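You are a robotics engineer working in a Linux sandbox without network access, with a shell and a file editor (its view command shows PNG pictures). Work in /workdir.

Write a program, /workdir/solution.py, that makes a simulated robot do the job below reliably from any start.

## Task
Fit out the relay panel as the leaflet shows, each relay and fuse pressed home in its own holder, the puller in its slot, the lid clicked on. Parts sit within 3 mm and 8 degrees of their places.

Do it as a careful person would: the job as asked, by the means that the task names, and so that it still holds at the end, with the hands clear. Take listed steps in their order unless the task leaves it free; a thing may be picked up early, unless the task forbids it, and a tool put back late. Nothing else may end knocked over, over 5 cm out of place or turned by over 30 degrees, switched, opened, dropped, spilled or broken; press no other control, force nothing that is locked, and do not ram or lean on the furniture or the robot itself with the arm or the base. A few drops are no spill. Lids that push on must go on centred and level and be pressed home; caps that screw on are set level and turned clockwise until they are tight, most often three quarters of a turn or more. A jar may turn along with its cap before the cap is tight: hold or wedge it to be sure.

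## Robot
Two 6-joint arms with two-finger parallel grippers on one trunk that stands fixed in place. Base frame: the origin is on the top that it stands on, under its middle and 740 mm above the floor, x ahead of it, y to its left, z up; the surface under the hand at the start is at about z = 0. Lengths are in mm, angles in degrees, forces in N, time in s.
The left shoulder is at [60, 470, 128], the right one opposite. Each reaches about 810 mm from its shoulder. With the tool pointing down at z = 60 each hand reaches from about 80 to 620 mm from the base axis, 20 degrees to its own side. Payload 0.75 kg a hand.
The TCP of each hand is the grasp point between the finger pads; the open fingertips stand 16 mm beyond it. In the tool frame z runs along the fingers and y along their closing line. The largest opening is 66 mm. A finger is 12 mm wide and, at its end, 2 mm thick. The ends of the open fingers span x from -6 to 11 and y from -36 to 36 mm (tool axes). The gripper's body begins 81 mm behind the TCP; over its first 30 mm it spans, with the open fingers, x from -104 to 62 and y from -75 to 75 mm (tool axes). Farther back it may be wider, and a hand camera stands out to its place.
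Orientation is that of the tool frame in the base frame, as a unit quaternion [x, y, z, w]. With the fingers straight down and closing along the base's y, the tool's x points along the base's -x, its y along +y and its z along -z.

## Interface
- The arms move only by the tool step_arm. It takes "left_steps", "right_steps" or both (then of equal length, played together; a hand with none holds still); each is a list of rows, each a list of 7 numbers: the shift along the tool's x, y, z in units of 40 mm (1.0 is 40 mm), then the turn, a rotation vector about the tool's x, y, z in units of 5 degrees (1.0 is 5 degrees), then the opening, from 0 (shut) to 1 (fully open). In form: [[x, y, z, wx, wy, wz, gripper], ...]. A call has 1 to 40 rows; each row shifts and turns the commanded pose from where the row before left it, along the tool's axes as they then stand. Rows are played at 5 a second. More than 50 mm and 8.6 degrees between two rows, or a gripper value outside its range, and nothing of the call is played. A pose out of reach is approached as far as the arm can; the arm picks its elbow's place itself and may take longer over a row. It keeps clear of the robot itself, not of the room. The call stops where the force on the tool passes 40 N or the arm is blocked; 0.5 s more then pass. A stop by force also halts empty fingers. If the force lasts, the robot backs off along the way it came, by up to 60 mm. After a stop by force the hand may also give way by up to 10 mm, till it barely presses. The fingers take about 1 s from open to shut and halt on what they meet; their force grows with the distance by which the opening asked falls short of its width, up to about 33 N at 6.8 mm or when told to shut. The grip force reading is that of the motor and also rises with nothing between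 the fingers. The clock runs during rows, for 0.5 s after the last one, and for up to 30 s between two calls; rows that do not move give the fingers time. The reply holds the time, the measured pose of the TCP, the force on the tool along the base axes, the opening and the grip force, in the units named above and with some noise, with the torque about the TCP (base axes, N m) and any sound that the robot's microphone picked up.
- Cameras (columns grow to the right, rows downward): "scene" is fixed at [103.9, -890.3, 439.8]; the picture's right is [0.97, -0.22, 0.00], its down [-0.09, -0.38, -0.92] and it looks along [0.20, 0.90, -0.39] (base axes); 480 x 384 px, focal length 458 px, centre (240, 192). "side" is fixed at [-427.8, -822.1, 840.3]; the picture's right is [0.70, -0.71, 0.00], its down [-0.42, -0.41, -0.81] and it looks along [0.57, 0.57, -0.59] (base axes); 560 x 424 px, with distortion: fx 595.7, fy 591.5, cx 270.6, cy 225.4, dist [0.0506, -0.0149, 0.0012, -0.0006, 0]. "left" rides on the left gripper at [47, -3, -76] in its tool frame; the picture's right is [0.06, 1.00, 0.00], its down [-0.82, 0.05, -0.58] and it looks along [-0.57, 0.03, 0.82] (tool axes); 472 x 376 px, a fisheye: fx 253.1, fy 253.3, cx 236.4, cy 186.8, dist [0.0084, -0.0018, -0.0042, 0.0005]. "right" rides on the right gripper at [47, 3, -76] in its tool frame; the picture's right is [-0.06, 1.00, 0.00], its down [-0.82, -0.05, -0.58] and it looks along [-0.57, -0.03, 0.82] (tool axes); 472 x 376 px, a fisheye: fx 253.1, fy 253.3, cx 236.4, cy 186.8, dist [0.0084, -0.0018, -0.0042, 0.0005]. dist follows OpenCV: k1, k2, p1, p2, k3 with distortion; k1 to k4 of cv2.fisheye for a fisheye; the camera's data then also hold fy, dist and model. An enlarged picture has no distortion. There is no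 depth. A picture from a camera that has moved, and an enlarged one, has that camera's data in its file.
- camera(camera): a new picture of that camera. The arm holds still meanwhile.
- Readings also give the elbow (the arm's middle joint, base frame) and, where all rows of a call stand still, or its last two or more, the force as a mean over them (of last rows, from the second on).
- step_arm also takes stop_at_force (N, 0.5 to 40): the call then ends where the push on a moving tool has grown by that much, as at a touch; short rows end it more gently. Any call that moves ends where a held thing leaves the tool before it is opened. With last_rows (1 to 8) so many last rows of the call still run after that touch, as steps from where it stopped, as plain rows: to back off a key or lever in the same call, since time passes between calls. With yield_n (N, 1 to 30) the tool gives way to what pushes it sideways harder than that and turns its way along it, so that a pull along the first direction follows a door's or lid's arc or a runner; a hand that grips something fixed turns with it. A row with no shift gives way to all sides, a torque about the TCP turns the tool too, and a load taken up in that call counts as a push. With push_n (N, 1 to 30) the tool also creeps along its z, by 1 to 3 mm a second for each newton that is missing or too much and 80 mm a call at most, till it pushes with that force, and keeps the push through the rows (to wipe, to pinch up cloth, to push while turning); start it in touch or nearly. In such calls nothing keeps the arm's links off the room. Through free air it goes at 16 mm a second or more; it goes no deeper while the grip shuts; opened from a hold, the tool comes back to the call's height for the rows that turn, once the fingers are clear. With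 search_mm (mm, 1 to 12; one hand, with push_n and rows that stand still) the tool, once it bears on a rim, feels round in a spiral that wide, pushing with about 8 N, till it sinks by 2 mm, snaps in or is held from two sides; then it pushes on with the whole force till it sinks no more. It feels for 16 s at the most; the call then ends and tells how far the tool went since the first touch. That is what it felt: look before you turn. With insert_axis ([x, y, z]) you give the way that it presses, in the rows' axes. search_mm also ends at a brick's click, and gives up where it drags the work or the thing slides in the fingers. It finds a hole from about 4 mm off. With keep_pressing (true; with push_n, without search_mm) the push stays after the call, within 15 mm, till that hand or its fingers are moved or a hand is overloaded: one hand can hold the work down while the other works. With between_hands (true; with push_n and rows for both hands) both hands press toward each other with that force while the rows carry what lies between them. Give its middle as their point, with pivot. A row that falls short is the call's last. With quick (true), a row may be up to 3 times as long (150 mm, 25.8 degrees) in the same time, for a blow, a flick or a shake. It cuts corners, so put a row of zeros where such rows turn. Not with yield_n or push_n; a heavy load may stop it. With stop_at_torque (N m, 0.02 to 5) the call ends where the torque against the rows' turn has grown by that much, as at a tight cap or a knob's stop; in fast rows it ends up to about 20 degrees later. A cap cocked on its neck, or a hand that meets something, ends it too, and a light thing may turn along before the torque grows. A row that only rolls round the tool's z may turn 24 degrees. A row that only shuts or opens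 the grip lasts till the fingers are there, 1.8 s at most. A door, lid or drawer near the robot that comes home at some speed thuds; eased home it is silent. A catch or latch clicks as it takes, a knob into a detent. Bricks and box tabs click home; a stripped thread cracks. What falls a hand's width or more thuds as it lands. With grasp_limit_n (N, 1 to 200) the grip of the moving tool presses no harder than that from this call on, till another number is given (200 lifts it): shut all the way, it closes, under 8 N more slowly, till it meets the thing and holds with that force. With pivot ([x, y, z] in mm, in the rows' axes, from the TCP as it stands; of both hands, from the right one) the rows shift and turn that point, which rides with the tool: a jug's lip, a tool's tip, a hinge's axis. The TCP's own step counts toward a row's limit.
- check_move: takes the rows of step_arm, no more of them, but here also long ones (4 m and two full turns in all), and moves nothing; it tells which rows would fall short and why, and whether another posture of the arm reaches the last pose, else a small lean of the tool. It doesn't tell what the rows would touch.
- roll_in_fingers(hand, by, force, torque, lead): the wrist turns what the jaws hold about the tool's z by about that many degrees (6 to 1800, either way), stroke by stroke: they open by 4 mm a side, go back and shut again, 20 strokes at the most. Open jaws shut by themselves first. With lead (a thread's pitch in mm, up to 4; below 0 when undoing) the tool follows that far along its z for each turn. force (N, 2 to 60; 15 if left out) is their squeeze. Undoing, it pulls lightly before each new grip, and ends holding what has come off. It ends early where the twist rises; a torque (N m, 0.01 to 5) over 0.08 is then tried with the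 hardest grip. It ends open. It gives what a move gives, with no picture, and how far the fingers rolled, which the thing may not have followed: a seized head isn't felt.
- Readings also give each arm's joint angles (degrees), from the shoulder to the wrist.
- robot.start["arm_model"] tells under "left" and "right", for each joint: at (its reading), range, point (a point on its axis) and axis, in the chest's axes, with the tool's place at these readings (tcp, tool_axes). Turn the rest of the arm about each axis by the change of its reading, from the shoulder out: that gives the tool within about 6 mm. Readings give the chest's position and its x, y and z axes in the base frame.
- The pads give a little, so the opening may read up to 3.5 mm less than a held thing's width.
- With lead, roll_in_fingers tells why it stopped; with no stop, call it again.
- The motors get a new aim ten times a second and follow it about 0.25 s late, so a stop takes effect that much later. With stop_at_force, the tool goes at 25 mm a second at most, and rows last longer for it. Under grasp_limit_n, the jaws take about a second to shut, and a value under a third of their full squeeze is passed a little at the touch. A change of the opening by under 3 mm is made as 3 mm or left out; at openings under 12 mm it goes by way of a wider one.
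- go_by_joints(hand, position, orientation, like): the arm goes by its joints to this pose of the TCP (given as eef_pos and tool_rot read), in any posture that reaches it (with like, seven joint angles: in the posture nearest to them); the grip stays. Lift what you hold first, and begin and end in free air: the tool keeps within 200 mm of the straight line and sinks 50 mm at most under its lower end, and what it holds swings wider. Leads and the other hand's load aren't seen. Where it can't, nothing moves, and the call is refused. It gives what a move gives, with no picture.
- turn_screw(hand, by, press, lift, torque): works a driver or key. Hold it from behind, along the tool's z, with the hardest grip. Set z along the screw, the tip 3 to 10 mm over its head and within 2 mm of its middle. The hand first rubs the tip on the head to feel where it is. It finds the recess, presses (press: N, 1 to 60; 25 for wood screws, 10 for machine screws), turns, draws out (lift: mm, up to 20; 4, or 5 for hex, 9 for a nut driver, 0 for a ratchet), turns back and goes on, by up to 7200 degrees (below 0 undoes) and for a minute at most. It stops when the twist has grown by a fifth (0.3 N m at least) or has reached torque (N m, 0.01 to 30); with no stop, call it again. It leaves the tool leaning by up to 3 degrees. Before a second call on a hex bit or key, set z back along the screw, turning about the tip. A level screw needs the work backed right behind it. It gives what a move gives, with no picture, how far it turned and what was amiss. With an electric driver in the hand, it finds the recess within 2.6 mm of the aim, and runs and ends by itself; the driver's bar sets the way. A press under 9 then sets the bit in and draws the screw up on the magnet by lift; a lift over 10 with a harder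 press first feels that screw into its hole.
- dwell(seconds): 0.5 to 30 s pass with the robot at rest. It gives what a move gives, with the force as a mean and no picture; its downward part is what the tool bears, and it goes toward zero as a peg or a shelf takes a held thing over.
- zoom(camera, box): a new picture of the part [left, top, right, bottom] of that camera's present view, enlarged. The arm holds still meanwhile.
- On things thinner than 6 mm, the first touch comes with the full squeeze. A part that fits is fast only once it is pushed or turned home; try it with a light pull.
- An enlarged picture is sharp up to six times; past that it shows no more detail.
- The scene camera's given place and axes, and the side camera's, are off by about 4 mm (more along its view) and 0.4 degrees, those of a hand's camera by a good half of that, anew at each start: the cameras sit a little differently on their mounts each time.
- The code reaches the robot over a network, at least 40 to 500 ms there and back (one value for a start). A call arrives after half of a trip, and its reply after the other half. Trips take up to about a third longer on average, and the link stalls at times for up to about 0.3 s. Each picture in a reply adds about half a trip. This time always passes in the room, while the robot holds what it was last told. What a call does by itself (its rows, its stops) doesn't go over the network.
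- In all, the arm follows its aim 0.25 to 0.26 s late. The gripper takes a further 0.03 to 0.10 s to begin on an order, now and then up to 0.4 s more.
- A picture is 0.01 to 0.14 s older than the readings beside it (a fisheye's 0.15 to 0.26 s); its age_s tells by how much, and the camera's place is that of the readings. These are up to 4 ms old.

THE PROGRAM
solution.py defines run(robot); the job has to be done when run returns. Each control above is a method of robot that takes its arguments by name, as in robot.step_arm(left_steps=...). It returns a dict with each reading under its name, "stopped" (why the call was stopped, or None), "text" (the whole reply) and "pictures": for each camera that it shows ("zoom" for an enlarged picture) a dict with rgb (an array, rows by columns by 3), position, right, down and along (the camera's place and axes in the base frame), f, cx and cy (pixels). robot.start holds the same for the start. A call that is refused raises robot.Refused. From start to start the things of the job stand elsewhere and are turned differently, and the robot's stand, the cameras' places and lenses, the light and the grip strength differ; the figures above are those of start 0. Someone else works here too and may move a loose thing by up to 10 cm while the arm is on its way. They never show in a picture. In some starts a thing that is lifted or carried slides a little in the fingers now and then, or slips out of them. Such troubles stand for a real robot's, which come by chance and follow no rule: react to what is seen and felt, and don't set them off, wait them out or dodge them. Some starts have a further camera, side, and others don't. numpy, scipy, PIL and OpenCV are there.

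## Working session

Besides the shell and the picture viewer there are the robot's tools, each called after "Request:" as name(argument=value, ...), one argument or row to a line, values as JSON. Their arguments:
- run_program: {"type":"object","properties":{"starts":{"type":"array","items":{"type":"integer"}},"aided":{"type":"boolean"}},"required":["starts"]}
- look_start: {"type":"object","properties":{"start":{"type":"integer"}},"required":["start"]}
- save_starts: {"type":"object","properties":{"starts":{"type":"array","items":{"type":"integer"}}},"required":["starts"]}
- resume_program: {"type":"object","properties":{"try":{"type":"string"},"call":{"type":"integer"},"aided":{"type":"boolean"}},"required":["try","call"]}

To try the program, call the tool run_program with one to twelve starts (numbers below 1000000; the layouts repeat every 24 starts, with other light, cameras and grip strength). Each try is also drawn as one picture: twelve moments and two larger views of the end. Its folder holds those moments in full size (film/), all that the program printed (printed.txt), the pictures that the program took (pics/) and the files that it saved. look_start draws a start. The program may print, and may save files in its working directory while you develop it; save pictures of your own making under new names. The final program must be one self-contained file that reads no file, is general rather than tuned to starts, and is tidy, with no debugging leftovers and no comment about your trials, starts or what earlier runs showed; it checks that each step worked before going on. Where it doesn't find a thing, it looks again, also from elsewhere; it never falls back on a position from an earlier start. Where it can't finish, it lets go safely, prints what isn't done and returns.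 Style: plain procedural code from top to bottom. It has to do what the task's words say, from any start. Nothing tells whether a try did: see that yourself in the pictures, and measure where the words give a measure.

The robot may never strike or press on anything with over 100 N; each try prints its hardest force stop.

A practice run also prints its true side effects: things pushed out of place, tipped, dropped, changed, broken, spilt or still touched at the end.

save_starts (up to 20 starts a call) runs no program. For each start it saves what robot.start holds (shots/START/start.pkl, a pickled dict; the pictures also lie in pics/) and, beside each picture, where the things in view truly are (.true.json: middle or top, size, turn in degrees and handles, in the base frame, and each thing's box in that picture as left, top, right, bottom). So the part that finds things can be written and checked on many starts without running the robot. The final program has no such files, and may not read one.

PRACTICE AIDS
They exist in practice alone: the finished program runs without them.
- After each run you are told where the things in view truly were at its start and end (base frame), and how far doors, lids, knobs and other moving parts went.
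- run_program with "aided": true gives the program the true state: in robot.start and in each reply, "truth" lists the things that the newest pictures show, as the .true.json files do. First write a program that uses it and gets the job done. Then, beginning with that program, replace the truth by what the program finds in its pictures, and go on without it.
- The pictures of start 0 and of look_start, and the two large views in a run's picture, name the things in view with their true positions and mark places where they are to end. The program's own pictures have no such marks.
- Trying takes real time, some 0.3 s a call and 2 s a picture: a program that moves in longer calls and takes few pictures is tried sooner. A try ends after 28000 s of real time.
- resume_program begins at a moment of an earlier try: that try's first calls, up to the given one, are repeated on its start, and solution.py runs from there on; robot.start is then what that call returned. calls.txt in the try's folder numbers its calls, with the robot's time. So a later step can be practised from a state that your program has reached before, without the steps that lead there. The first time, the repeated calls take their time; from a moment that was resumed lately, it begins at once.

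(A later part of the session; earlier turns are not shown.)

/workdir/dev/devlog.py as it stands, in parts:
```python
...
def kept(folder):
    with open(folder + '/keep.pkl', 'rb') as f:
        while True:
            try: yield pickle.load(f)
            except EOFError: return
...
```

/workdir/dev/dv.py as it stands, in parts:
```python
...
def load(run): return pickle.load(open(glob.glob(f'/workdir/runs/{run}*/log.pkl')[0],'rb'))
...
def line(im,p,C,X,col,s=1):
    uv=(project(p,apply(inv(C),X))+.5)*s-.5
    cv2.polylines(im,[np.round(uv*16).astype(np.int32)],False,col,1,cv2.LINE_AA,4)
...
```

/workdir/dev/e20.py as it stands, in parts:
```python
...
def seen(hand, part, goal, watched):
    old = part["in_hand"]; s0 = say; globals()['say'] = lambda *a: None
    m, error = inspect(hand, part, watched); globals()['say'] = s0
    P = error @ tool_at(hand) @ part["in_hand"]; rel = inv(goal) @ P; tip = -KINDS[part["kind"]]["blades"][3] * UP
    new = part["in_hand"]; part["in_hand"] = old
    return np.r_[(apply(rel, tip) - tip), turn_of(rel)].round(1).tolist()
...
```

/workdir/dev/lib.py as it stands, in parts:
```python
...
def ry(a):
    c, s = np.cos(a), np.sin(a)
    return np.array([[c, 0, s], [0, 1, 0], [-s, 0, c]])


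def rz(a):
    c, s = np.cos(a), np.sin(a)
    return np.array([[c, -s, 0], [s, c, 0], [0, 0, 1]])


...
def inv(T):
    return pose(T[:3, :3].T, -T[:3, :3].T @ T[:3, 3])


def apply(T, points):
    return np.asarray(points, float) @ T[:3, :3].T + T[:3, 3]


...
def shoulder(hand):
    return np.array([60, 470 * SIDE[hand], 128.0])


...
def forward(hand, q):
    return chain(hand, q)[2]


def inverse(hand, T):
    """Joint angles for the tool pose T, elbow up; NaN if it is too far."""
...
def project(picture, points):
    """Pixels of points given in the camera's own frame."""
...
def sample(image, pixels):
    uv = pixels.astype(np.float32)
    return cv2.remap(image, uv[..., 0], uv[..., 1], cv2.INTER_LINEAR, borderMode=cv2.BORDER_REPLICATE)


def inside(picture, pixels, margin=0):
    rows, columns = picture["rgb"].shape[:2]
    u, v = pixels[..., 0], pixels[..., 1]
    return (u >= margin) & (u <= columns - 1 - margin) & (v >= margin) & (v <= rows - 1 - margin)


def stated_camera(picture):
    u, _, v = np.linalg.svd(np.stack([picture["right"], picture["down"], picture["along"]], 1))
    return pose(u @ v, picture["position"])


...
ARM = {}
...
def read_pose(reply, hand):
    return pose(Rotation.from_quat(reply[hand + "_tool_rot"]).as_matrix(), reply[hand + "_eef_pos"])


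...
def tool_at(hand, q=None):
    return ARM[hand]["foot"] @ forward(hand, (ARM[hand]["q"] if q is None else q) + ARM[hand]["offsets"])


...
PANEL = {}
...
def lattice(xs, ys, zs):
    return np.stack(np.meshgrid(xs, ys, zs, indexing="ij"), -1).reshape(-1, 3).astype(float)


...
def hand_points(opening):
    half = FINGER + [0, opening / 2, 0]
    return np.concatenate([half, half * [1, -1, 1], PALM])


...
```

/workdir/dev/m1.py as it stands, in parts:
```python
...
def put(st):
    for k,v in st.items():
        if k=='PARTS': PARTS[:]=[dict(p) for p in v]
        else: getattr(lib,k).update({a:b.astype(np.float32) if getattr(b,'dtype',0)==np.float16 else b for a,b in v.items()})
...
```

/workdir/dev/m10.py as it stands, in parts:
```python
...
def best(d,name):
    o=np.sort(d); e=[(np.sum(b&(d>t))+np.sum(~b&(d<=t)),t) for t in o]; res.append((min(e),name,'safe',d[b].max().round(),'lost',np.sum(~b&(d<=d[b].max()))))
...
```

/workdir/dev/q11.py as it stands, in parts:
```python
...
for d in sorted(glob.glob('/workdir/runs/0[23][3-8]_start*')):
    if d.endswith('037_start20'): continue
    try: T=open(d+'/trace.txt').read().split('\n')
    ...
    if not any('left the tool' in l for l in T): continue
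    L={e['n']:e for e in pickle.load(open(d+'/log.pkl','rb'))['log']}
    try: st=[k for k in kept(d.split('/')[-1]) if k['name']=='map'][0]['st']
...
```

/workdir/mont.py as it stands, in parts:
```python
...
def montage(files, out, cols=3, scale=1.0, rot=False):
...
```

View /tmp/a.png

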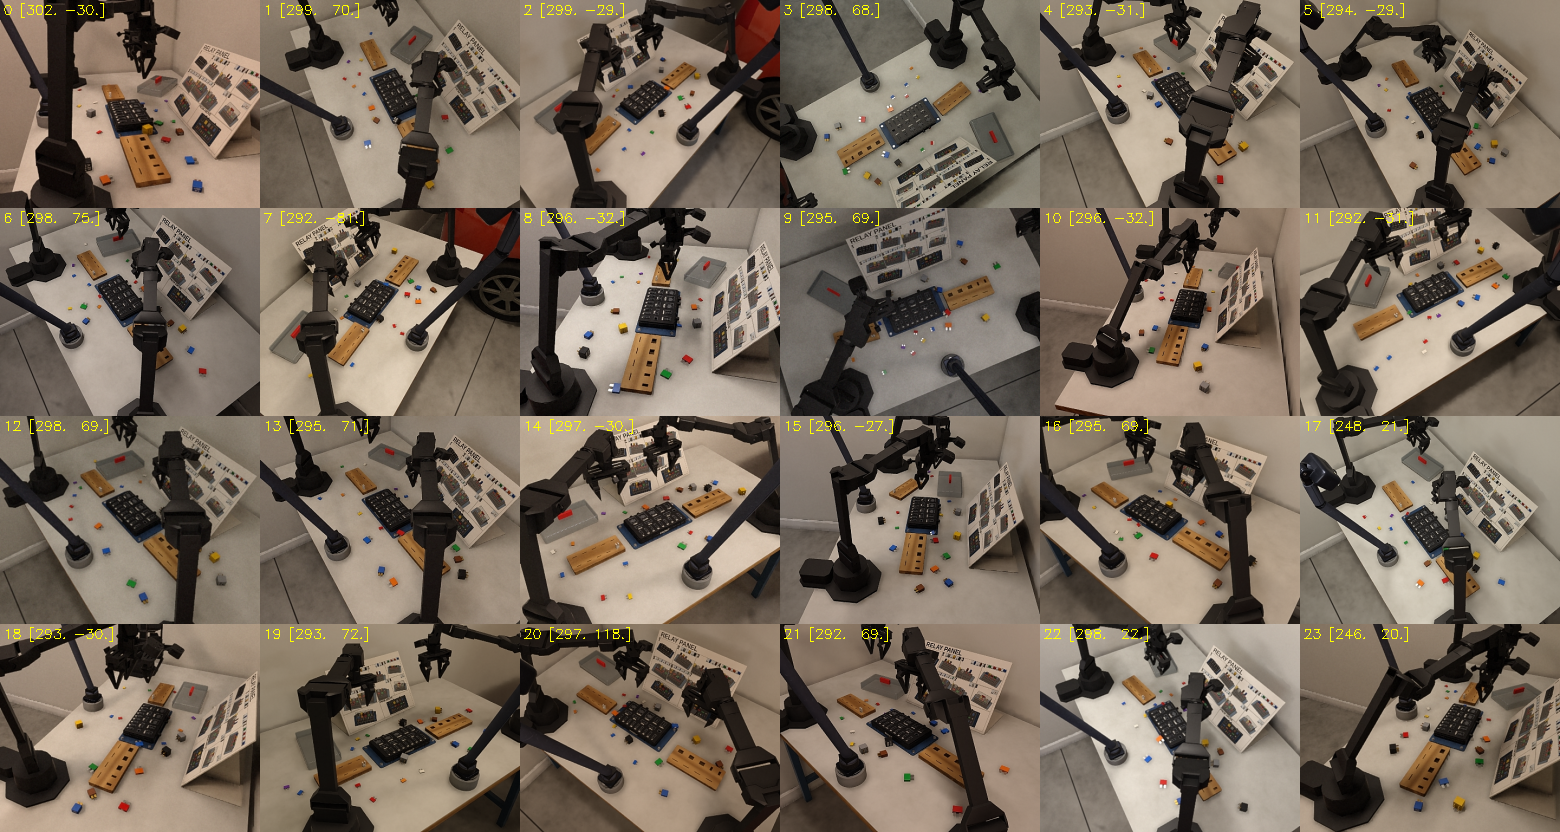

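```bash
cd /workdir/dev; cat > q14.py <<'EOF'
from m1 import *
ims=[]
runs={int(d.split('start')[1]):d for d in sorted(glob.glob('/workdir/runs/03[3678]_start*'))}
G=lattice(np.arange(760,-100,-4.),np.arange(880,480,-2.),[0]).reshape(215,200,3)
for s in range(24):
    d=runs[s]; st=next(k for k in kept(d.split('/')[-1]) if k['name']=='map')['st']; put(st); best=(-1,None)
    for f in sorted(glob.glob(d+'/pics/*_left.json'))[:22]:
        p=json.load(open(f)); C0=stated_camera(p)
        if C0[1,3]<250: continue
        p['rgb']=cv2.imread(f[:-4]+'png'); q=inverse('left',C0@inv(ARM['left']['camera']))
        if not np.all(np.isfinite(q)): continue
        C=tool_at('left',q)@ARM['left']['mount']; X=apply(inv(C),G); uv=project(p,X); ok=inside(p,uv,2)&(X[...,2]>0)
        im=sample(p['rgb'],uv)*ok[...,None]; sc=(ok&(im.mean(2)>60))[:,40:150].sum()
        if sc>best[0]: best=(sc,np.ascontiguousarray(im))
    im=best[1] if best[1] is not None else np.zeros((215,200,3),np.uint8)
    for y in (600,650,700,750,800): u=int((880-y)/2); cv2.line(im,(u,0),(u,8 if y%100 else 16),(0,0,255)); cv2.line(im,(u,200),(u,214),(0,0,255))
    cv2.putText(im,f"{s} {PANEL['pose'][:2,3].round()}",(3,195),0,.42,(0,255,255)); ims.append(im)
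montage(ims,'/tmp/a.png',8)
EOF
python3 q14.py
```

```text
(no output)
```

View /tmp/a.png

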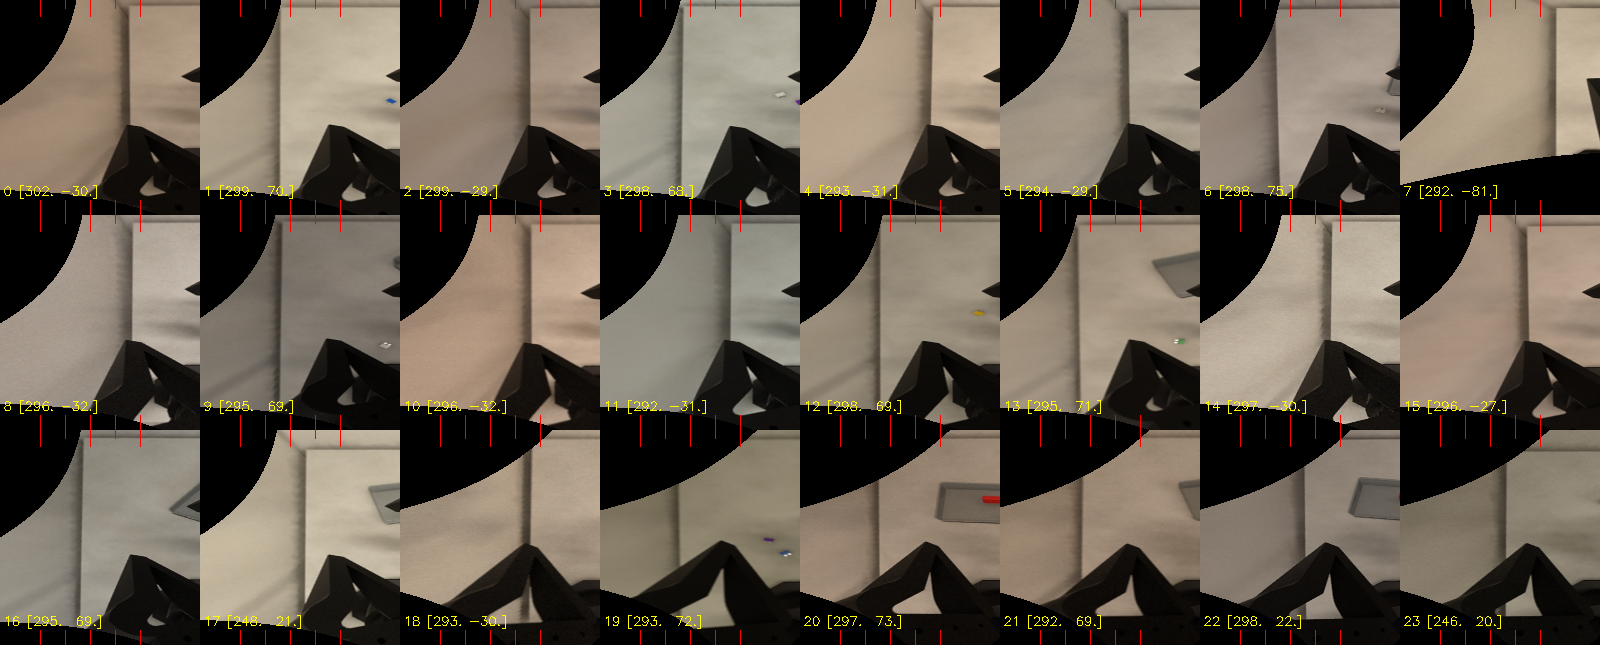

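```bash
cd /workdir/dev; cat > q15.py <<'EOF'
from m1 import *
import re
out=[]
for d in sorted(glob.glob('/workdir/runs/03[3678]_start*')):
    if d.endswith('037_start20'): continue
    put(next(k for k in kept(d.split('/')[-1]) if k['name']=='map')['st']); py,px=PANEL['pose'][1,3],PANEL['pose'][0,3]; c=[];t=[];bx=[];seen=set()
    for e in pickle.load(open(d+'/log.pkl','rb'))['log']:
        r=e['r']
        if 'left_elbow' not in r: continue
        q=inverse('left',read_pose(r,'left'))+ARM['left']['offsets']
        corner=shoulder('left')+(rz(-q[0])@ry(q[1]))[:,2]*300; c.append((corner[1]-py,e['n'])); P=apply(forward('left',q),hand_points(66)); t.append((P[:,1].max()-py,e['n'])); bx.append(P[:,0].max()-px)
        m=re.search(r'hardest press of base, trunk or arm so far: (\d+)',r['text'])
        if m and m.group(1) not in seen: seen.add(m.group(1)); print('   PRESS',d[-11:],e['n'],m.group(1),'corner',round(corner[1]-py),'hand',round(t[-1][0]),[l[:130] for l in r['text'].split('\n') if 'leant' in l or 'stopped' in l])
    out.append((d[-11:],round(py),round(np.nanmax([x[0] for x in c])),round(np.nanmax([x[0] for x in t])),round(np.nanmax(bx))))
print(sorted(out,key=lambda o:-o[2])[:10]); print(sorted(out,key=lambda o:-o[3])[:8]); print(sorted(out,key=lambda o:-o[4])[:4])
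EOF
python3 q15.py
```

```text
   PRESS 037_start28 1104 41 corner 650 hand 404 ['the left upper arm leant on something, up to 42 N', 'stopped in row 8 (left hand): the arm was blocked (upper arm on something outside); the commanded pose is now the measured one']
   PRESS 038_start28 402 48 corner 644 hand 411 ['the left upper arm leant on something, up to 48 N', 'stopped in row 8 (left hand): the arm was blocked (upper arm on something outside); the commanded pose is now the measured one']
[('037_start28', -32, 651, 675, 385), ('038_start28', -31, 644, 678, 377), ('037_start56', -32, 643, 681, 313), ('038_start34', -32, 639, 680, 384), ('/033_start7', -81, 634, 660, 317), ('037_start34', -32, 630, 662, 399), ('037_start18', -30, 627, 670, 373), ('038_start18', -30, 627, 648, 373), ('037_start39', -28, 623, 658, 392), ('036_start14', -30, 615, 625, 302)]
[('037_start56', -32, 643, 681, 313), ('038_start34', -32, 639, 680, 384), ('038_start28', -31, 644, 678, 377), ('037_start28', -32, 651, 675, 385), ('037_start18', -30, 627, 670, 373), ('037_start34', -32, 630, 662, 399), ('/033_start7', -81, 634, 660, 317), ('037_start39', -28, 623, 658, 392)]
[('036_start17', 21, 542, 545, 438), ('037_start34', -32, 630, 662, 399), ('038_start20', 73, 524, 561, 395), ('036_start15', -27, 581, 623, 393)]
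```

```bash
cd /workdir/dev; ls; wc -l src/*; cat src/40_room.py
```

```text
a1.py
a2.py
a3.py
a4.py
a5.py
a6.py
a7.py
b1.py
b2.py
b3.py
b4.py
b5.py
b6.py
b7.py
b8.py
b9.py
ba.pkl
ba.py
ba2.py
base.py
build.py
cam.py
col.py
cs.pkl
d1.py
d2.py
devlog.py
dv.py
e1.py
e10.py
e11.py
e12.py
e13.py
e14.py
e2.py
e20.py
e21.py
e22.py
e23.py
e24.py
e25.py
e26.py
e3.py
e30.py
e4.py
e5.py
e6.py
e7.py
e8.py
e9.py
ed.py
fake.py
fk.py
fk21.py
foot.pkl
kin.py
lg.py
lg2.py
lg3.py
lib.py
lid0.pkl
m1.py
m10.py
m11.py
m11b.py
m12.py
m13.py
m14.py
m15.py
m16.py
m17.py
m18.py
m2.py
m3.py
m4.py
m5.py
m6.py
m7.py
m8.py
m9.py
maps.pkl
n1.py
n2.py
n3.py
n4.py
n5.py
n6.py
n7.py
o1.py
o10.py
o11.py
o2.py
o3.py
o4.py
o5.py
o6.py
o7.py
o8.py
o9.py
p2.py
q1.py
q10.py
q11.py
q12.py
q13.py
q14.py
q15.py
q2.py
q3.py
q4.py
q5.py
q6.py
q7.py
q8.py
q9.py
r1.py
reg0.pkl
reg0.py
sm.py
src
src_ctx10a
src_ctx5
src_ctx6
src_ctx7
src_ctx9
st.pkl
stiff.py
t1.py
t1s.py
t2.py
t3.py
t3a.py
t4.py
t5.py
t6.py
t7.py
t8.py
t9.py
tr.sh
w1.py
w2.py
w3.py
w4.py
w5.py
why.py
   157 src/10_geom.py
   235 src/20_arm.py
   158 src/30_panel.py
    66 src/35_kinds.py
   214 src/40_room.py
   232 src/50_survey.py
   250 src/55_fit.py
   201 src/60_look.py
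   194 src/65_plan.py
   360 src/70_insert.py
    84 src/90_main.py
  2151 total

# ---------------------------------------------------------------- keeping clear
# Everything on the table is a box: a pose and half sizes.

ROOM = {}
PARTS = []


def box(frame, low, high):
    low, high = np.array(low, float), np.array(high, float)
    return frame @ shifted(np.eye(4), (low + high) / 2), (high - low) / 2


def furnish():
    """Puts the robot's own body, the panel and walls around the table into the room."""
    P, base = PANEL["pose"], np.eye(4)
    ROOM.update(
        body=[box(pose(ry(np.radians(-20)), 0), (-30, -30, 0), (30, 30, 600)), box(base, (-45, -45, 0), (45, 45, 45))]
        + [box(base, (-10, y - 70, 0), (130, y + 70, 170)) for y in (470, -470)]
        + [box(pose(rz(turn), [60, y, 0]), (-100, -42, 0), (100, 42, 20)) for y in (470, -470) for turn in np.arange(4) * np.pi / 4],
        walls=[box(P, (425, -900, -34), (525, 900, 900))] + [box(base, (-500, y - 50, 0), (900, y + 50, 900)) for y in (725, -725)],
        panel=[box(P, (-68, -116, -34), (68, 116, -6)), box(P, (-64, -112, -6), (64, 112, COLLAR_HEIGHT))],
        plate=[box(P, (-74.5, -145, -34), (74.5, 145, -28))],
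        bolts=[box(P, (x - 5.5, y - 5.5, -28), (x + 5.5, y + 5.5, -24)) for x in (-60, 60) for y in (-133, 133)],
        glands=[box(P, (68, y - 8, -26), (84, y + 8, -9)) for y in (70, 35, -61)])


def finger_section(z):
    """The finger's x range, and its inner and outer face counted from the pad, at a height along the tool."""
    back = 16 - z
    return (max(-1.8 - 0.38 * back, -27), 8.2 + 0.21 * back if back < 52 else 28), (0.05 * back, min(2 + 0.35 * back, 25))


def finger_points():
    points = []
    for z in (16, 13, 10, 6, 2, -3, -8, -14, -20, -28, -36, -44, -52, -62, -72):
        xs, ys = finger_section(z)
        points += [lattice(np.linspace(*xs, 4), ys, [z]), lattice(xs, [np.mean(ys)], [z])]
    return np.concatenate(points)


FINGER = finger_points()
PALM = np.concatenate([
    lattice([-27, 0, 27], np.linspace(-75, 75, 9), [-79, -100]),
    lattice([62], [-10, 10], [-82]), lattice([52], [-10, 10], [-70]), lattice([40], [-10, 10], [-79]),
    lattice([-101], [-23, 0, 23], [-96]), lattice([-111], [-23, 0, 23], [-118]), lattice([-80], [-23, 0, 23], [-105, -130]),
    lattice([-60], [-23, 23], [-113]),
    [[45 * np.cos(a), 45 * np.sin(a), z] for a in np.arange(8) * np.pi / 4 for z in (-135, -175, -220)]])


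def hand_points(opening):
    half = FINGER + [0, opening / 2, 0]
    return np.concatenate([half, half * [1, -1, 1], PALM])


def part_boxes(part):
    """The boxes of a part, or one that surely holds it if only its place is known."""
    (w, t, body), (x, y, length) = KINDS[part["kind"]]["body"], blade_block(part["kind"])
    if part["pose"] is None:
        half, height = body / 2 + 0.7 * length + 3, w if part["kind"] == "micro" else t
        return [box(shifted(np.eye(4), part["place"]), (-half, -half, -t / 2), (half, half, height - t / 2 + 2))]
    return [box(part["pose"], (-w / 2, -t / 2, 0), (w / 2, t / 2, body)), box(part["pose"], (-x, -y, -length), (x, y, 0))]


def arm_boxes(hand, q):
    _, roots, _ = chain(hand, q + ARM[hand]["offsets"])
    T, boxes = tool_at(hand, q), []
    for low, high in zip(roots[1:3], roots[2:4]):
        axes = np.linalg.svd([high - low])[2].T
        boxes.append((pose(axes, (low + high) / 2), np.array([175, 40, 40.0])))
    return boxes + [box(T, (-27, -45, -79), (28, 45, 16)), box(T, (-30, -75, -135), (30, 75, -79)),
                    box(T, (-111, -25, -135), (62, 25, -70)), box(T, (-45, -45, -235), (45, 45, -135))]


def obstacles(without=None, more=(), loose=True):
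    boxes = [b for group in ROOM.values() for b in group] + list(more)
    for part in PARTS if loose else []:
        if part is not without and part["place"] is not None:
            boxes += part_boxes(part)
    frames = np.array([inv(frame) for frame, _ in boxes])
    return frames[:, :3, :3], frames[:, :3, 3], np.array([half for _, half in boxes])


def box_distance(local, half):
    out = np.abs(local) - half
    return np.linalg.norm(np.maximum(out, 0), axis=-1) + np.minimum(out.max(-1), 0)


def distances(points, boxes, within=60.0):
    """Each point's distance to the nearest box, up to a limit."""
    R, t, half = boxes
    middle = (points.min(0) + points.max(0)) / 2
    near = box_distance(R @ middle + t, half) < np.linalg.norm(points.max(0) - middle) + within
    if not near.any():
        return np.full(len(points), within)
    local = points @ R[near].transpose(0, 2, 1) + t[near, None]
    return np.minimum(box_distance(local, half[near, None]).min(0), within)


def from_foot(hand, points):
    """How far points lie outside the eight-sided room that the robot keeps free around an arm's foot."""
    x, y, z = np.moveaxis(np.abs(points - shoulder(hand) * [1, 1, 0]), -1, 0)
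    return np.maximum.reduce([x - 106, y - 100, 0.707 * (x + y) - 110, z - 85])


def foot_room(hand, q, points):
    return from_foot(hand, apply(forward(hand, q), points)).min()


def clearance(hand, q, boxes, points, margins=0.0):
    """How near the tool's points and the forearm come to the boxes, the table or the arm's foot."""
    _, roots, T = chain(hand, q + ARM[hand]["offsets"])
    tool = apply(ARM[hand]["foot"] @ T, points)
    forearm = np.linspace(roots[2], roots[3], 8)
    return min((np.minimum(distances(tool, boxes), tool[:, 2]) - margins).min(), distances(forearm, boxes, 110).min() - 50,
               foot_room(hand, q, points) + 2 if from_foot(hand, T[:3, 3]) < 150 else np.inf)


def way_to(hand, goal, boxes, points, margin):
    """Joint angles to pass through so that the hand keeps clear of everything; None if there is no such way."""
    start = ARM[hand]["q"]
    ends = [(q, tool_at(hand, q)[:3, 3], clearance(hand, q, boxes, points)) for q in (start, goal)]

    def is_clear(a, b):
        for q in joint_path(hand, a, b, 20, 5):
            here = tool_at(hand, q)[:3, 3]
            needed = min([margin] + [room - 1 + 0.15 * np.linalg.norm(here - place) for _, place, room in ends])
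            if clearance(hand, q, boxes, points) < needed:
                return False
        return True

    def raised(q, by):
        T = tool_at(hand, q)
        for inward in (0, 0.5, 1.5):
            toward = (shoulder(hand) - T[:3, 3]) * [1, 1, 0]
            above = joints_for(hand, shifted(T, by * (UP + inward * toward / np.linalg.norm(toward))))
            if within_limits(above):
                return above
        return q

    if ends[1][2] < -3:
        return None
    home = home_joints(hand)
    routes = [[goal]]
    for by in (40, 90, 160):
        first, last = raised(start, by), raised(goal, by)
        routes += [[first, goal], [last, goal], [first, last, goal]]
    routes += [[first, home, last, goal], [home, goal]]
    for route in routes:
        if all(is_clear(a, b) for a, b in zip([start] + route, route)):
            return route
    return None


def other_than(hand):
    return HANDS[1 - HANDS.index(hand)]


def travel(hand, T, held=None, rest=1, margin=22.0, beside=False):
    """Takes the hand through free air to a pose, beside the other arm or with that one sent home first."""
    goal, other = joints_for(hand, T), other_than(hand)
    if not within_limits(goal):
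        return False
    if not ARM[hand]["known"]:
        resync(hand)
    if not beside and not go_home(other) and go_home(hand, held):
        go_home(other)
    points = hand_points(max(ARM[hand]["width"], 66 * ARM[hand]["grip"]))
    if held is not None:
        points = np.concatenate([points, apply(held["in_hand"], part_points(held["kind"]))])
    route = way_to(hand, goal, obstacles(held, arm_boxes(other, ARM[other]["q"])), points, margin)
    if route is None:
        return False
    path = [q for a, b in zip([ARM[hand]["q"]] + route, route) for q in joint_path(hand, a, b)]
    return follow(hand, path, rest)


def home_joints(hand):
    return joints_for(hand, pose(DOWN, [290, 450 * SIDE[hand], 250]))


def go_home(hand, held=None):
    home = home_joints(hand)
    return np.abs(ARM[hand]["q"] - home)[:3].max() < 0.1 or travel(hand, tool_at(hand, home), held, rest=0, beside=True)


def viewing(target, R, distance, aim=(-0.66, 0, 0.75)):
    """The tool pose that has the target so far before the camera, just beyond the fingertips."""
    return pose(R, np.asarray(target) - R @ (np.array(aim) * distance + LENS))


def go_to_view(hand, target, distance, unlike=(), slant=0.0):
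    """Puts the camera over a point, as nearly upright (or at the given slant) as the arm and the room allow."""
    boxes, points, choices = obstacles(), hand_points(66), []
    ARM[hand]["grip"] = 1.0
    for yaw in range(0, 360, 20):
        for tilt in (-10, 5, 20, 32, 42, 55):
            for lean in (0, -20, 20):
                for far in (1.0, 1.4):
                    T = viewing(target, tool_turn(yaw, tilt, lean), distance * far)
                    q = joints_for(hand, T)
                    if within_limits(q, JOINT_RESERVE + 2):
                        ray = (apply(T, LENS) - target) / (distance * far)
                        cost = abs(np.degrees(np.arccos(min(ray[2], 1))) - slant) + 50 * (far - 1)
                        cost += 0.25 * np.degrees(np.abs(q - ARM[hand]["q"])).max()
                        cost += sum(max(0, 80 - 200 * np.linalg.norm(ray - seen)) for seen in unlike)
                        choices.append((cost, len(choices), T, q, ray))
    for _, _, T, q, ray in sorted(choices)[:150]:
        if clearance(hand, q, boxes, points) > 24 and travel(hand, T, rest=2):
            if ARM[hand]["width"] < 55:
                set_grip(hand, 66, rest=4)
            return ray
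    return None
```

```bash
cd /workdir/dev; cat src/10_geom.py src/20_arm.py
```

```text
import cv2
import numpy as np
from scipy import ndimage
from scipy.optimize import least_squares
from scipy.spatial.transform import Rotation

# ---------------------------------------------------------------- geometry

HANDS = ("right", "left")
SIDE = {"left": 1.0, "right": -1.0}
UPPER_ARM, UPPER_BEND, FOREARM, WRIST_TO_TCP = 305.94, np.radians(11.31), 300.0, 199.75
JOINT_LOW = np.radians([-100, -102, 18, -173, 11, -173])
JOINT_HIGH = np.radians([75.7, 68, 178, 173, 124.5, 173])
JOINT_RESERVE = np.array([1.2, 3, 14, 5, 4.5, 5])
TIP = np.array([0, 0, 16.0])
LENS = np.array([47.0, 0, -76])
WRIST = np.array([0, 0, -WRIST_TO_TCP])
DOWN = np.diag([-1.0, 1, -1])
UP = np.array([0, 0, 1.0])


def rx(a):
    c, s = np.cos(a), np.sin(a)
    return np.array([[1, 0, 0], [0, c, -s], [0, s, c]])


def ry(a):
    c, s = np.cos(a), np.sin(a)
    return np.array([[c, 0, s], [0, 1, 0], [-s, 0, c]])


def rz(a):
    c, s = np.cos(a), np.sin(a)
    return np.array([[c, -s, 0], [s, c, 0], [0, 0, 1]])


def pose(R, p):
    T = np.eye(4)
    T[:3, :3], T[:3, 3] = R, p
    return T


def inv(T):
    return pose(T[:3, :3].T, -T[:3, :3].T @ T[:3, 3])


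def apply(T, points):
    return np.asarray(points, float) @ T[:3, :3].T + T[:3, 3]


def shifted(T, by):
    return pose(T[:3, :3], T[:3, 3] + by)


def twist(v):
    """The pose of a shift (mm) and a rotation vector (degrees)."""
    return pose(cv2.Rodrigues(np.radians(v[3:6]))[0], v[:3])


def twist_about(point, v):
    T = twist(v)
    return shifted(T, point - T[:3, :3] @ point)


def turn_of(R):
    """The rotation vector of R in degrees."""
    return np.degrees(cv2.Rodrigues(np.ascontiguousarray(R[:3, :3]))[0][:, 0])


def twist_of(T):
    return np.r_[T[:3, 3], turn_of(T)]


def between(A, B, share):
    turn = twist(np.r_[0, 0, 0, turn_of(A[:3, :3].T @ B[:3, :3]) * share])
    return shifted(A @ turn, (B[:3, 3] - A[:3, 3]) * share)


def tool_turn(yaw, tilt, lean=0.0):
    """Tool axes: yaw is the heading of its -x, tilt lifts the camera side, lean lifts one finger."""
    return rz(np.radians(yaw)) @ ry(np.radians(tilt)) @ rx(np.radians(lean)) @ DOWN


def shoulder(hand):
    return np.array([60, 470 * SIDE[hand], 128.0])


def chain(hand, q):
    """The joints' axes, a point on each, and the tool's pose."""
    m = -SIDE[hand]
    waist = rz(m * q[0])
    fore = waist @ ry(q[1] + q[2])
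    root = shoulder(hand)
    elbow = root + (waist @ ry(q[1] + UPPER_BEND))[:, 2] * UPPER_ARM
    wrist = elbow + fore[:, 2] * FOREARM
    rolled = fore @ rz(m * q[3])
    R = rolled @ ry(q[4]) @ rz(m * q[5])
    axes = np.array([m * UP, waist[:, 1], waist[:, 1], m * fore[:, 2], rolled[:, 1], m * R[:, 2]])
    return axes, np.array([root, root, elbow, wrist, wrist, wrist]), pose(R, wrist + R[:, 2] * WRIST_TO_TCP)


def forward(hand, q):
    return chain(hand, q)[2]


def inverse(hand, T):
    """Joint angles for the tool pose T, elbow up; NaN if it is too far."""
    m = -SIDE[hand]
    w = T[:3, 3] - T[:3, 2] * WRIST_TO_TCP - shoulder(hand)
    c = (w @ w - UPPER_ARM ** 2 - FOREARM ** 2) / (2 * UPPER_ARM * FOREARM)
    if abs(c) > 1:
        return np.full(6, np.nan)
    waist, bend = np.arctan2(w[1], w[0]), np.arccos(c)
    upper = np.arctan2(np.hypot(w[0], w[1]), w[2]) - np.arctan2(FOREARM * np.sin(bend), UPPER_ARM + FOREARM * c)
    M = (rz(waist) @ ry(upper + bend)).T @ T[:3, :3]
    return np.array([m * waist, upper - UPPER_BEND, bend + UPPER_BEND, m * np.arctan2(M[1, 2], M[0, 2]),
                     np.arccos(np.clip(M[2, 2], -1, 1)), m * np.arctan2(M[2, 1], -M[2, 0])])


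def lever(hand, q, point):
    """How a point of the tool moves with each joint (3 x 6, mm per radian)."""
    axes, roots, _ = chain(hand, q)
    return np.cross(axes, point - roots).T


def project(picture, points):
    """Pixels of points given in the camera's own frame."""
    X = np.asarray(points, float)
    k = picture.get("dist")
    if picture.get("model") == "fisheye":
        r = np.hypot(X[..., 0], X[..., 1]) + 1e-9
        t = np.arctan2(r, X[..., 2])
        t2 = t * t
        s = t * (1 + t2 * (k[0] + t2 * (k[1] + t2 * (k[2] + t2 * k[3])))) / r
        x, y = X[..., 0] * s, X[..., 1] * s
    else:
        z = np.maximum(X[..., 2], 1e-3)
        x, y = X[..., 0] / z, X[..., 1] / z
    return np.stack([picture["cx"] - 0.5 + picture["f"] * x,
                     picture["cy"] - 0.5 + picture.get("fy", picture["f"]) * y], -1)


def sample(image, pixels):
    uv = pixels.astype(np.float32)
    return cv2.remap(image, uv[..., 0], uv[..., 1], cv2.INTER_LINEAR, borderMode=cv2.BORDER_REPLICATE)


def inside(picture, pixels, margin=0):
    rows, columns = picture["rgb"].shape[:2]
    u, v = pixels[..., 0], pixels[..., 1]
    return (u >= margin) & (u <= columns - 1 - margin) & (v >= margin) & (v <= rows - 1 - margin)


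def stated_camera(picture):
    u, _, v = np.linalg.svd(np.stack([picture["right"], picture["down"], picture["along"]], 1))
    return pose(u @ v, picture["position"])


# ---------------------------------------------------------------- arms
# Poses are true ones. The errors of each arm's joints, camera mount and foot are learned from the
# panel, and each joint trails its command by a sag and a friction band that are fed forward.

STIFFNESS = np.array([110, 250, 150, 45, 75, 15.0])
ERROR_SPREAD = np.array([3, 3, 3, 3, 3, 3, 2.5, 2.5, 2.5, 0.35, 0.35, 0.35, 4, 4, 3, 0.3, 0.3, 0.01])
ARM = {}
LINK = {}


def read_pose(reply, hand):
    return pose(Rotation.from_quat(reply[hand + "_tool_rot"]).as_matrix(), reply[hand + "_eef_pos"])


def note(reply):
    for hand in HANDS:
        arm = ARM[hand]
        arm["q"] = inverse(hand, read_pose(reply, hand))
        arm["width"] = reply[hand + "_grip_width"]
        arm["force"] = np.array(reply.get(hand + "_mean force", reply[hand + "_contact_force"]))
    LINK["clock"] = reply["clock"]
    for line in reply["text"].split("\n"):
        if line.startswith("heard:"):
            LINK["heard"] += line.replace(",", " ").split()[1:]
    return reply


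def wake_arms(robot):
    LINK.update(robot=robot, heard=[])
    for hand in HANDS:
        T = read_pose(robot.start, hand)
        lens = robot.start["pictures"][hand]
        ARM[hand] = dict(bias=np.zeros(6), grip=1.0, lens=lens, camera=inv(T) @ stated_camera(lens))
        set_errors(hand, np.zeros(18))
    note(robot.start)
    for hand in HANDS:
        resync(hand)


def set_errors(hand, errors):
    ARM[hand].update(errors=errors, offsets=np.radians(errors[:6]), foot=twist_about(shoulder(hand), errors[12:]),
                     mount=twist_about(LENS, errors[6:12]) @ ARM[hand]["camera"])


def joints_for(hand, T):
    return inverse(hand, inv(ARM[hand]["foot"]) @ T) - ARM[hand]["offsets"]


def tool_at(hand, q=None):
    return ARM[hand]["foot"] @ forward(hand, (ARM[hand]["q"] if q is None else q) + ARM[hand]["offsets"])


def within_limits(q, spare=0.0):
    return bool(np.all(q > JOINT_LOW + np.radians(spare)) and np.all(q < JOINT_HIGH - np.radians(spare)))


def lag(hand, q, way):
    """How far the command has to lead the joints when they last moved the given way."""
    axes, roots, T = chain(hand, q)
    load = np.zeros(6)
    for mass, place, carried_by in ((1.0, roots[3] + 100 * T[:3, 2], 6), (0.8, roots[3], 3), (0.5, roots[2], 2)):
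        load[:carried_by] += mass * 9.81e-3 * (np.cross(axes, place - roots) @ -UP)[:carried_by]
    sag = -load * [0, 0.123, 0.107, 0.49, 0.22, 0]
    band = np.array([0.3, 0.08, 0.08, 0.13, 0.13, 0.24]) + np.abs(load) * [0, 0.072, 0.072, 0, 0, 0]
    return np.radians(sag + band * way) + ARM[hand]["bias"]


def row_between(A, B, grip):
    step = inv(A) @ B
    return [float(v) for v in (*step[:3, 3] / 40, *turn_of(step) / 5, grip)]


def lose_track(hand):
    """Guesses the arm's command from where it stands."""
    arm = ARM[hand]
    q = np.clip(arm["q"] + lag(hand, arm["q"], 0.0), JOINT_LOW, JOINT_HIGH)
    arm.update(command=forward(hand, q), known=False, aim=arm["q"], way=np.zeros(6))


def resync(hand):
    """Makes the arm's command known by giving it an absolute one at the place where it stands."""
    robot, arm = LINK["robot"], ARM[hand]
    lose_track(hand)
    try:
        note(robot.go_by_joints(hand=hand, position=arm["command"][:3, 3].tolist(),
                                orientation=Rotation.from_matrix(arm["command"][:3, :3]).as_quat().tolist(),
                                like=np.degrees(np.insert(arm["q"], 2, 0)).tolist()))
    except robot.Refused:
        say("REFUSED resync")  # dev
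        return
    arm["known"] = True


def play(hand, commands, rest=0, **options):
    """Sends commanded poses as rows; tells whether all were played."""
    robot, arm = LINK["robot"], ARM[hand]
    commands = list(commands) + [commands[-1] if len(commands) else arm["command"]] * rest
    for first in range(0, len(commands), 40):
        part = [arm["command"]] + commands[first:first + 40]
        rows = [row_between(A, B, arm["grip"]) for A, B in zip(part, part[1:])]
        try:
            reply = note(robot.step_arm(**{hand + "_steps": rows}, **options))
        except robot.Refused:
            say("REFUSED", traceback.format_exc()[-200:])  # dev
            return False
        arm["command"] = part[-1]
        if reply["stopped"] or "out of reach" in reply["text"]:
            lose_track(hand)
            if reply["stopped"]:
                arm["command"] = read_pose(reply, hand)
            return False
    return True


def follow(hand, path, rest=1, free=True, push=None, **options):
    """Runs along joint angles, one row each. In free air the lag that is left over is learned."""
    arm = ARM[hand]
    if not np.all(np.isfinite(path)):
        return False
    commands = []
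    last = arm["q"] if free else arm["aim"]
    for k, q in enumerate(path):
        moved = np.abs(q - last) > np.radians(0.03)
        arm["way"] = np.where(moved, np.sign(q - last), arm["way"])
        last = np.where(moved, q, last)
        extra = 0.0 if push is None else push * (k + 1) / len(path)
        commands.append(forward(hand, q + lag(hand, q, arm["way"]) + extra))
    arm["aim"] = path[-1]
    smooth, previous = [], arm["command"]
    for T in commands:
        step = inv(previous) @ T
        count = int(max(np.linalg.norm(step[:3, 3]) / 49, np.linalg.norm(turn_of(step)) / 8.5)) + 1
        smooth += [between(previous, T, (i + 1) / count) for i in range(count)]
        previous = T
    done = play(hand, smooth, rest, **options)
    if done and free:
        arm["bias"] = np.clip(arm["bias"] + 0.25 * (path[-1] - arm["q"]), -0.01, 0.01)
    return done


def relax(hand):
    """Commands the arm to where it stands, so that it presses on nothing."""
    for _ in range(2):
        ARM[hand].update(aim=ARM[hand]["q"], way=np.zeros(6))
        follow(hand, [ARM[hand]["q"]], free=False)


def joint_path(hand, start, goal, step=36.0, turn=6.8):
    """Rows along a straight line in joint space, slowing toward the end."""
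    shares = np.linspace(0, 1, 13)
    poses = [forward(hand, start + (goal - start) * s) for s in shares]
    rows = np.cumsum([0] + [max(np.linalg.norm(B[:3, 3] - A[:3, 3]) / step, np.linalg.norm(turn_of(inv(A) @ B)) / turn,
                                1e-6) for A, B in zip(poses, poses[1:])])
    marks = np.linspace(0, rows[-1], int(rows[-1] + 0.4) + 2)[1:]
    if rows[-1] > 1.5:
        marks = np.insert(marks, -1, marks[-1] - 0.25)
    return [start + (goal - start) * s for s in np.interp(marks, rows, shares)]


def line_path(hand, start, goal, step=15.0):
    count = int(max(np.linalg.norm(goal[:3, 3] - start[:3, 3]) / step, np.linalg.norm(turn_of(inv(start) @ goal)) / 5)) + 1
    return [joints_for(hand, between(start, goal, (i + 1) / count)) for i in range(count)]


def go_line(hand, T, step=15.0, **options):
    return follow(hand, line_path(hand, tool_at(hand), T, step), **options)


def miss(hand, T, point=TIP):
    return apply(tool_at(hand), point) - apply(T, point)


def beyond(values, slack):
    return values - np.clip(values, -slack, slack)


def nudge(hand, T, point, down, lead=0.0, slack=0.0):
    """One small step down. The wrist, which has the least friction, swings a point of the tool toward its place."""
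    command = ARM[hand]["command"]
    reach = np.radians(np.cross(command[:3, :2].T, command[:3, :3] @ (point - WRIST)))
    aside = np.clip(-0.75 * beyond(miss(hand, T, point)[:2], slack), -2, 2)
    swing = np.linalg.solve(reach[:, :2] @ reach[:, :2].T + 0.8 * np.eye(2), reach[:, :2] @ aside)
    righting = np.clip(-0.5 * beyond(turn_of(inv(T) @ tool_at(hand)), np.array([1.5, 1.5, 0.1]) + slack), -0.5, 0.5)
    command = command @ twist_about(WRIST, np.r_[0, 0, 0, swing, 0]) @ twist_about(point, np.r_[0, 0, 0, righting])
    joints = inverse(hand, shifted(command, -UP * max(down + swing @ reach[:, 2], 0))) + lead
    return bool(np.all(np.isfinite(joints))) and play(hand, [forward(hand, joints)])


def bearing(hand):
    return ARM[hand]["force"][2] > 6.5


def creep(hand, T, point, height, within, stride=3.5):
    """Lowers a point of the tool in small steps till it stands so high over its place, or bears on something."""
    for _ in range(int(abs(miss(hand, T, point)[2] - height) / stride) + 12):
        off = miss(hand, T, point)
        if off[2] - height < 0.5 and np.linalg.norm(off[:2]) < within:
            return True
        if not nudge(hand, T, point, min(0.7 * (off[2] - height), stride)) or bearing(hand):
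            return False
    return bool(np.all(np.abs(miss(hand, T, point) - UP * height) < 2.0))


def pressing(hand, q, point, force):
    """The lead of the joints that makes a point of the tool press straight down with a force."""
    return lever(hand, q, apply(forward(hand, q), point)).T @ (-UP * force) / 1000 / STIFFNESS


def set_grip(hand, opening, rest=1, **options):
    """Opens the fingers to so many mm."""
    ARM[hand]["grip"] = float(np.clip(opening / 66.0, 0, 1))
    play(hand, [], rest, **options)
    return ARM[hand]["width"]


def camera_of(picture):
    return tool_at(picture["hand"], picture["q"]) @ ARM[picture["hand"]]["mount"]


def photo(hand, target=None, span=None):
    """A picture of the hand's camera: all of it, or enlarged to so many mm around a point."""
    robot, arm = LINK["robot"], ARM[hand]
    if target is None:
        picture = robot.camera(camera=hand)["pictures"][hand]
    else:
        point = apply(inv(tool_at(hand) @ arm["mount"]), target)
        rows, columns = arm["lens"]["rgb"].shape[:2]
        half = int(np.clip(arm["lens"]["f"] * span / np.linalg.norm(point) / 2, 36, 150))
        u, v = np.clip(project(arm["lens"], point), half, [columns - half, rows - half]).astype(int).tolist()
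        picture = robot.zoom(camera=hand, box=[u - half, v - half, u + half, v + half])["pictures"]["zoom"]
    turn = stated_camera(picture)[:3, :3] @ arm["camera"][:3, :3].T
    arm["q"] = inverse(hand, pose(turn, forward(hand, arm["q"])[:3, 3]))
    return dict(picture, hand=hand, q=arm["q"], opening=arm["width"])
```

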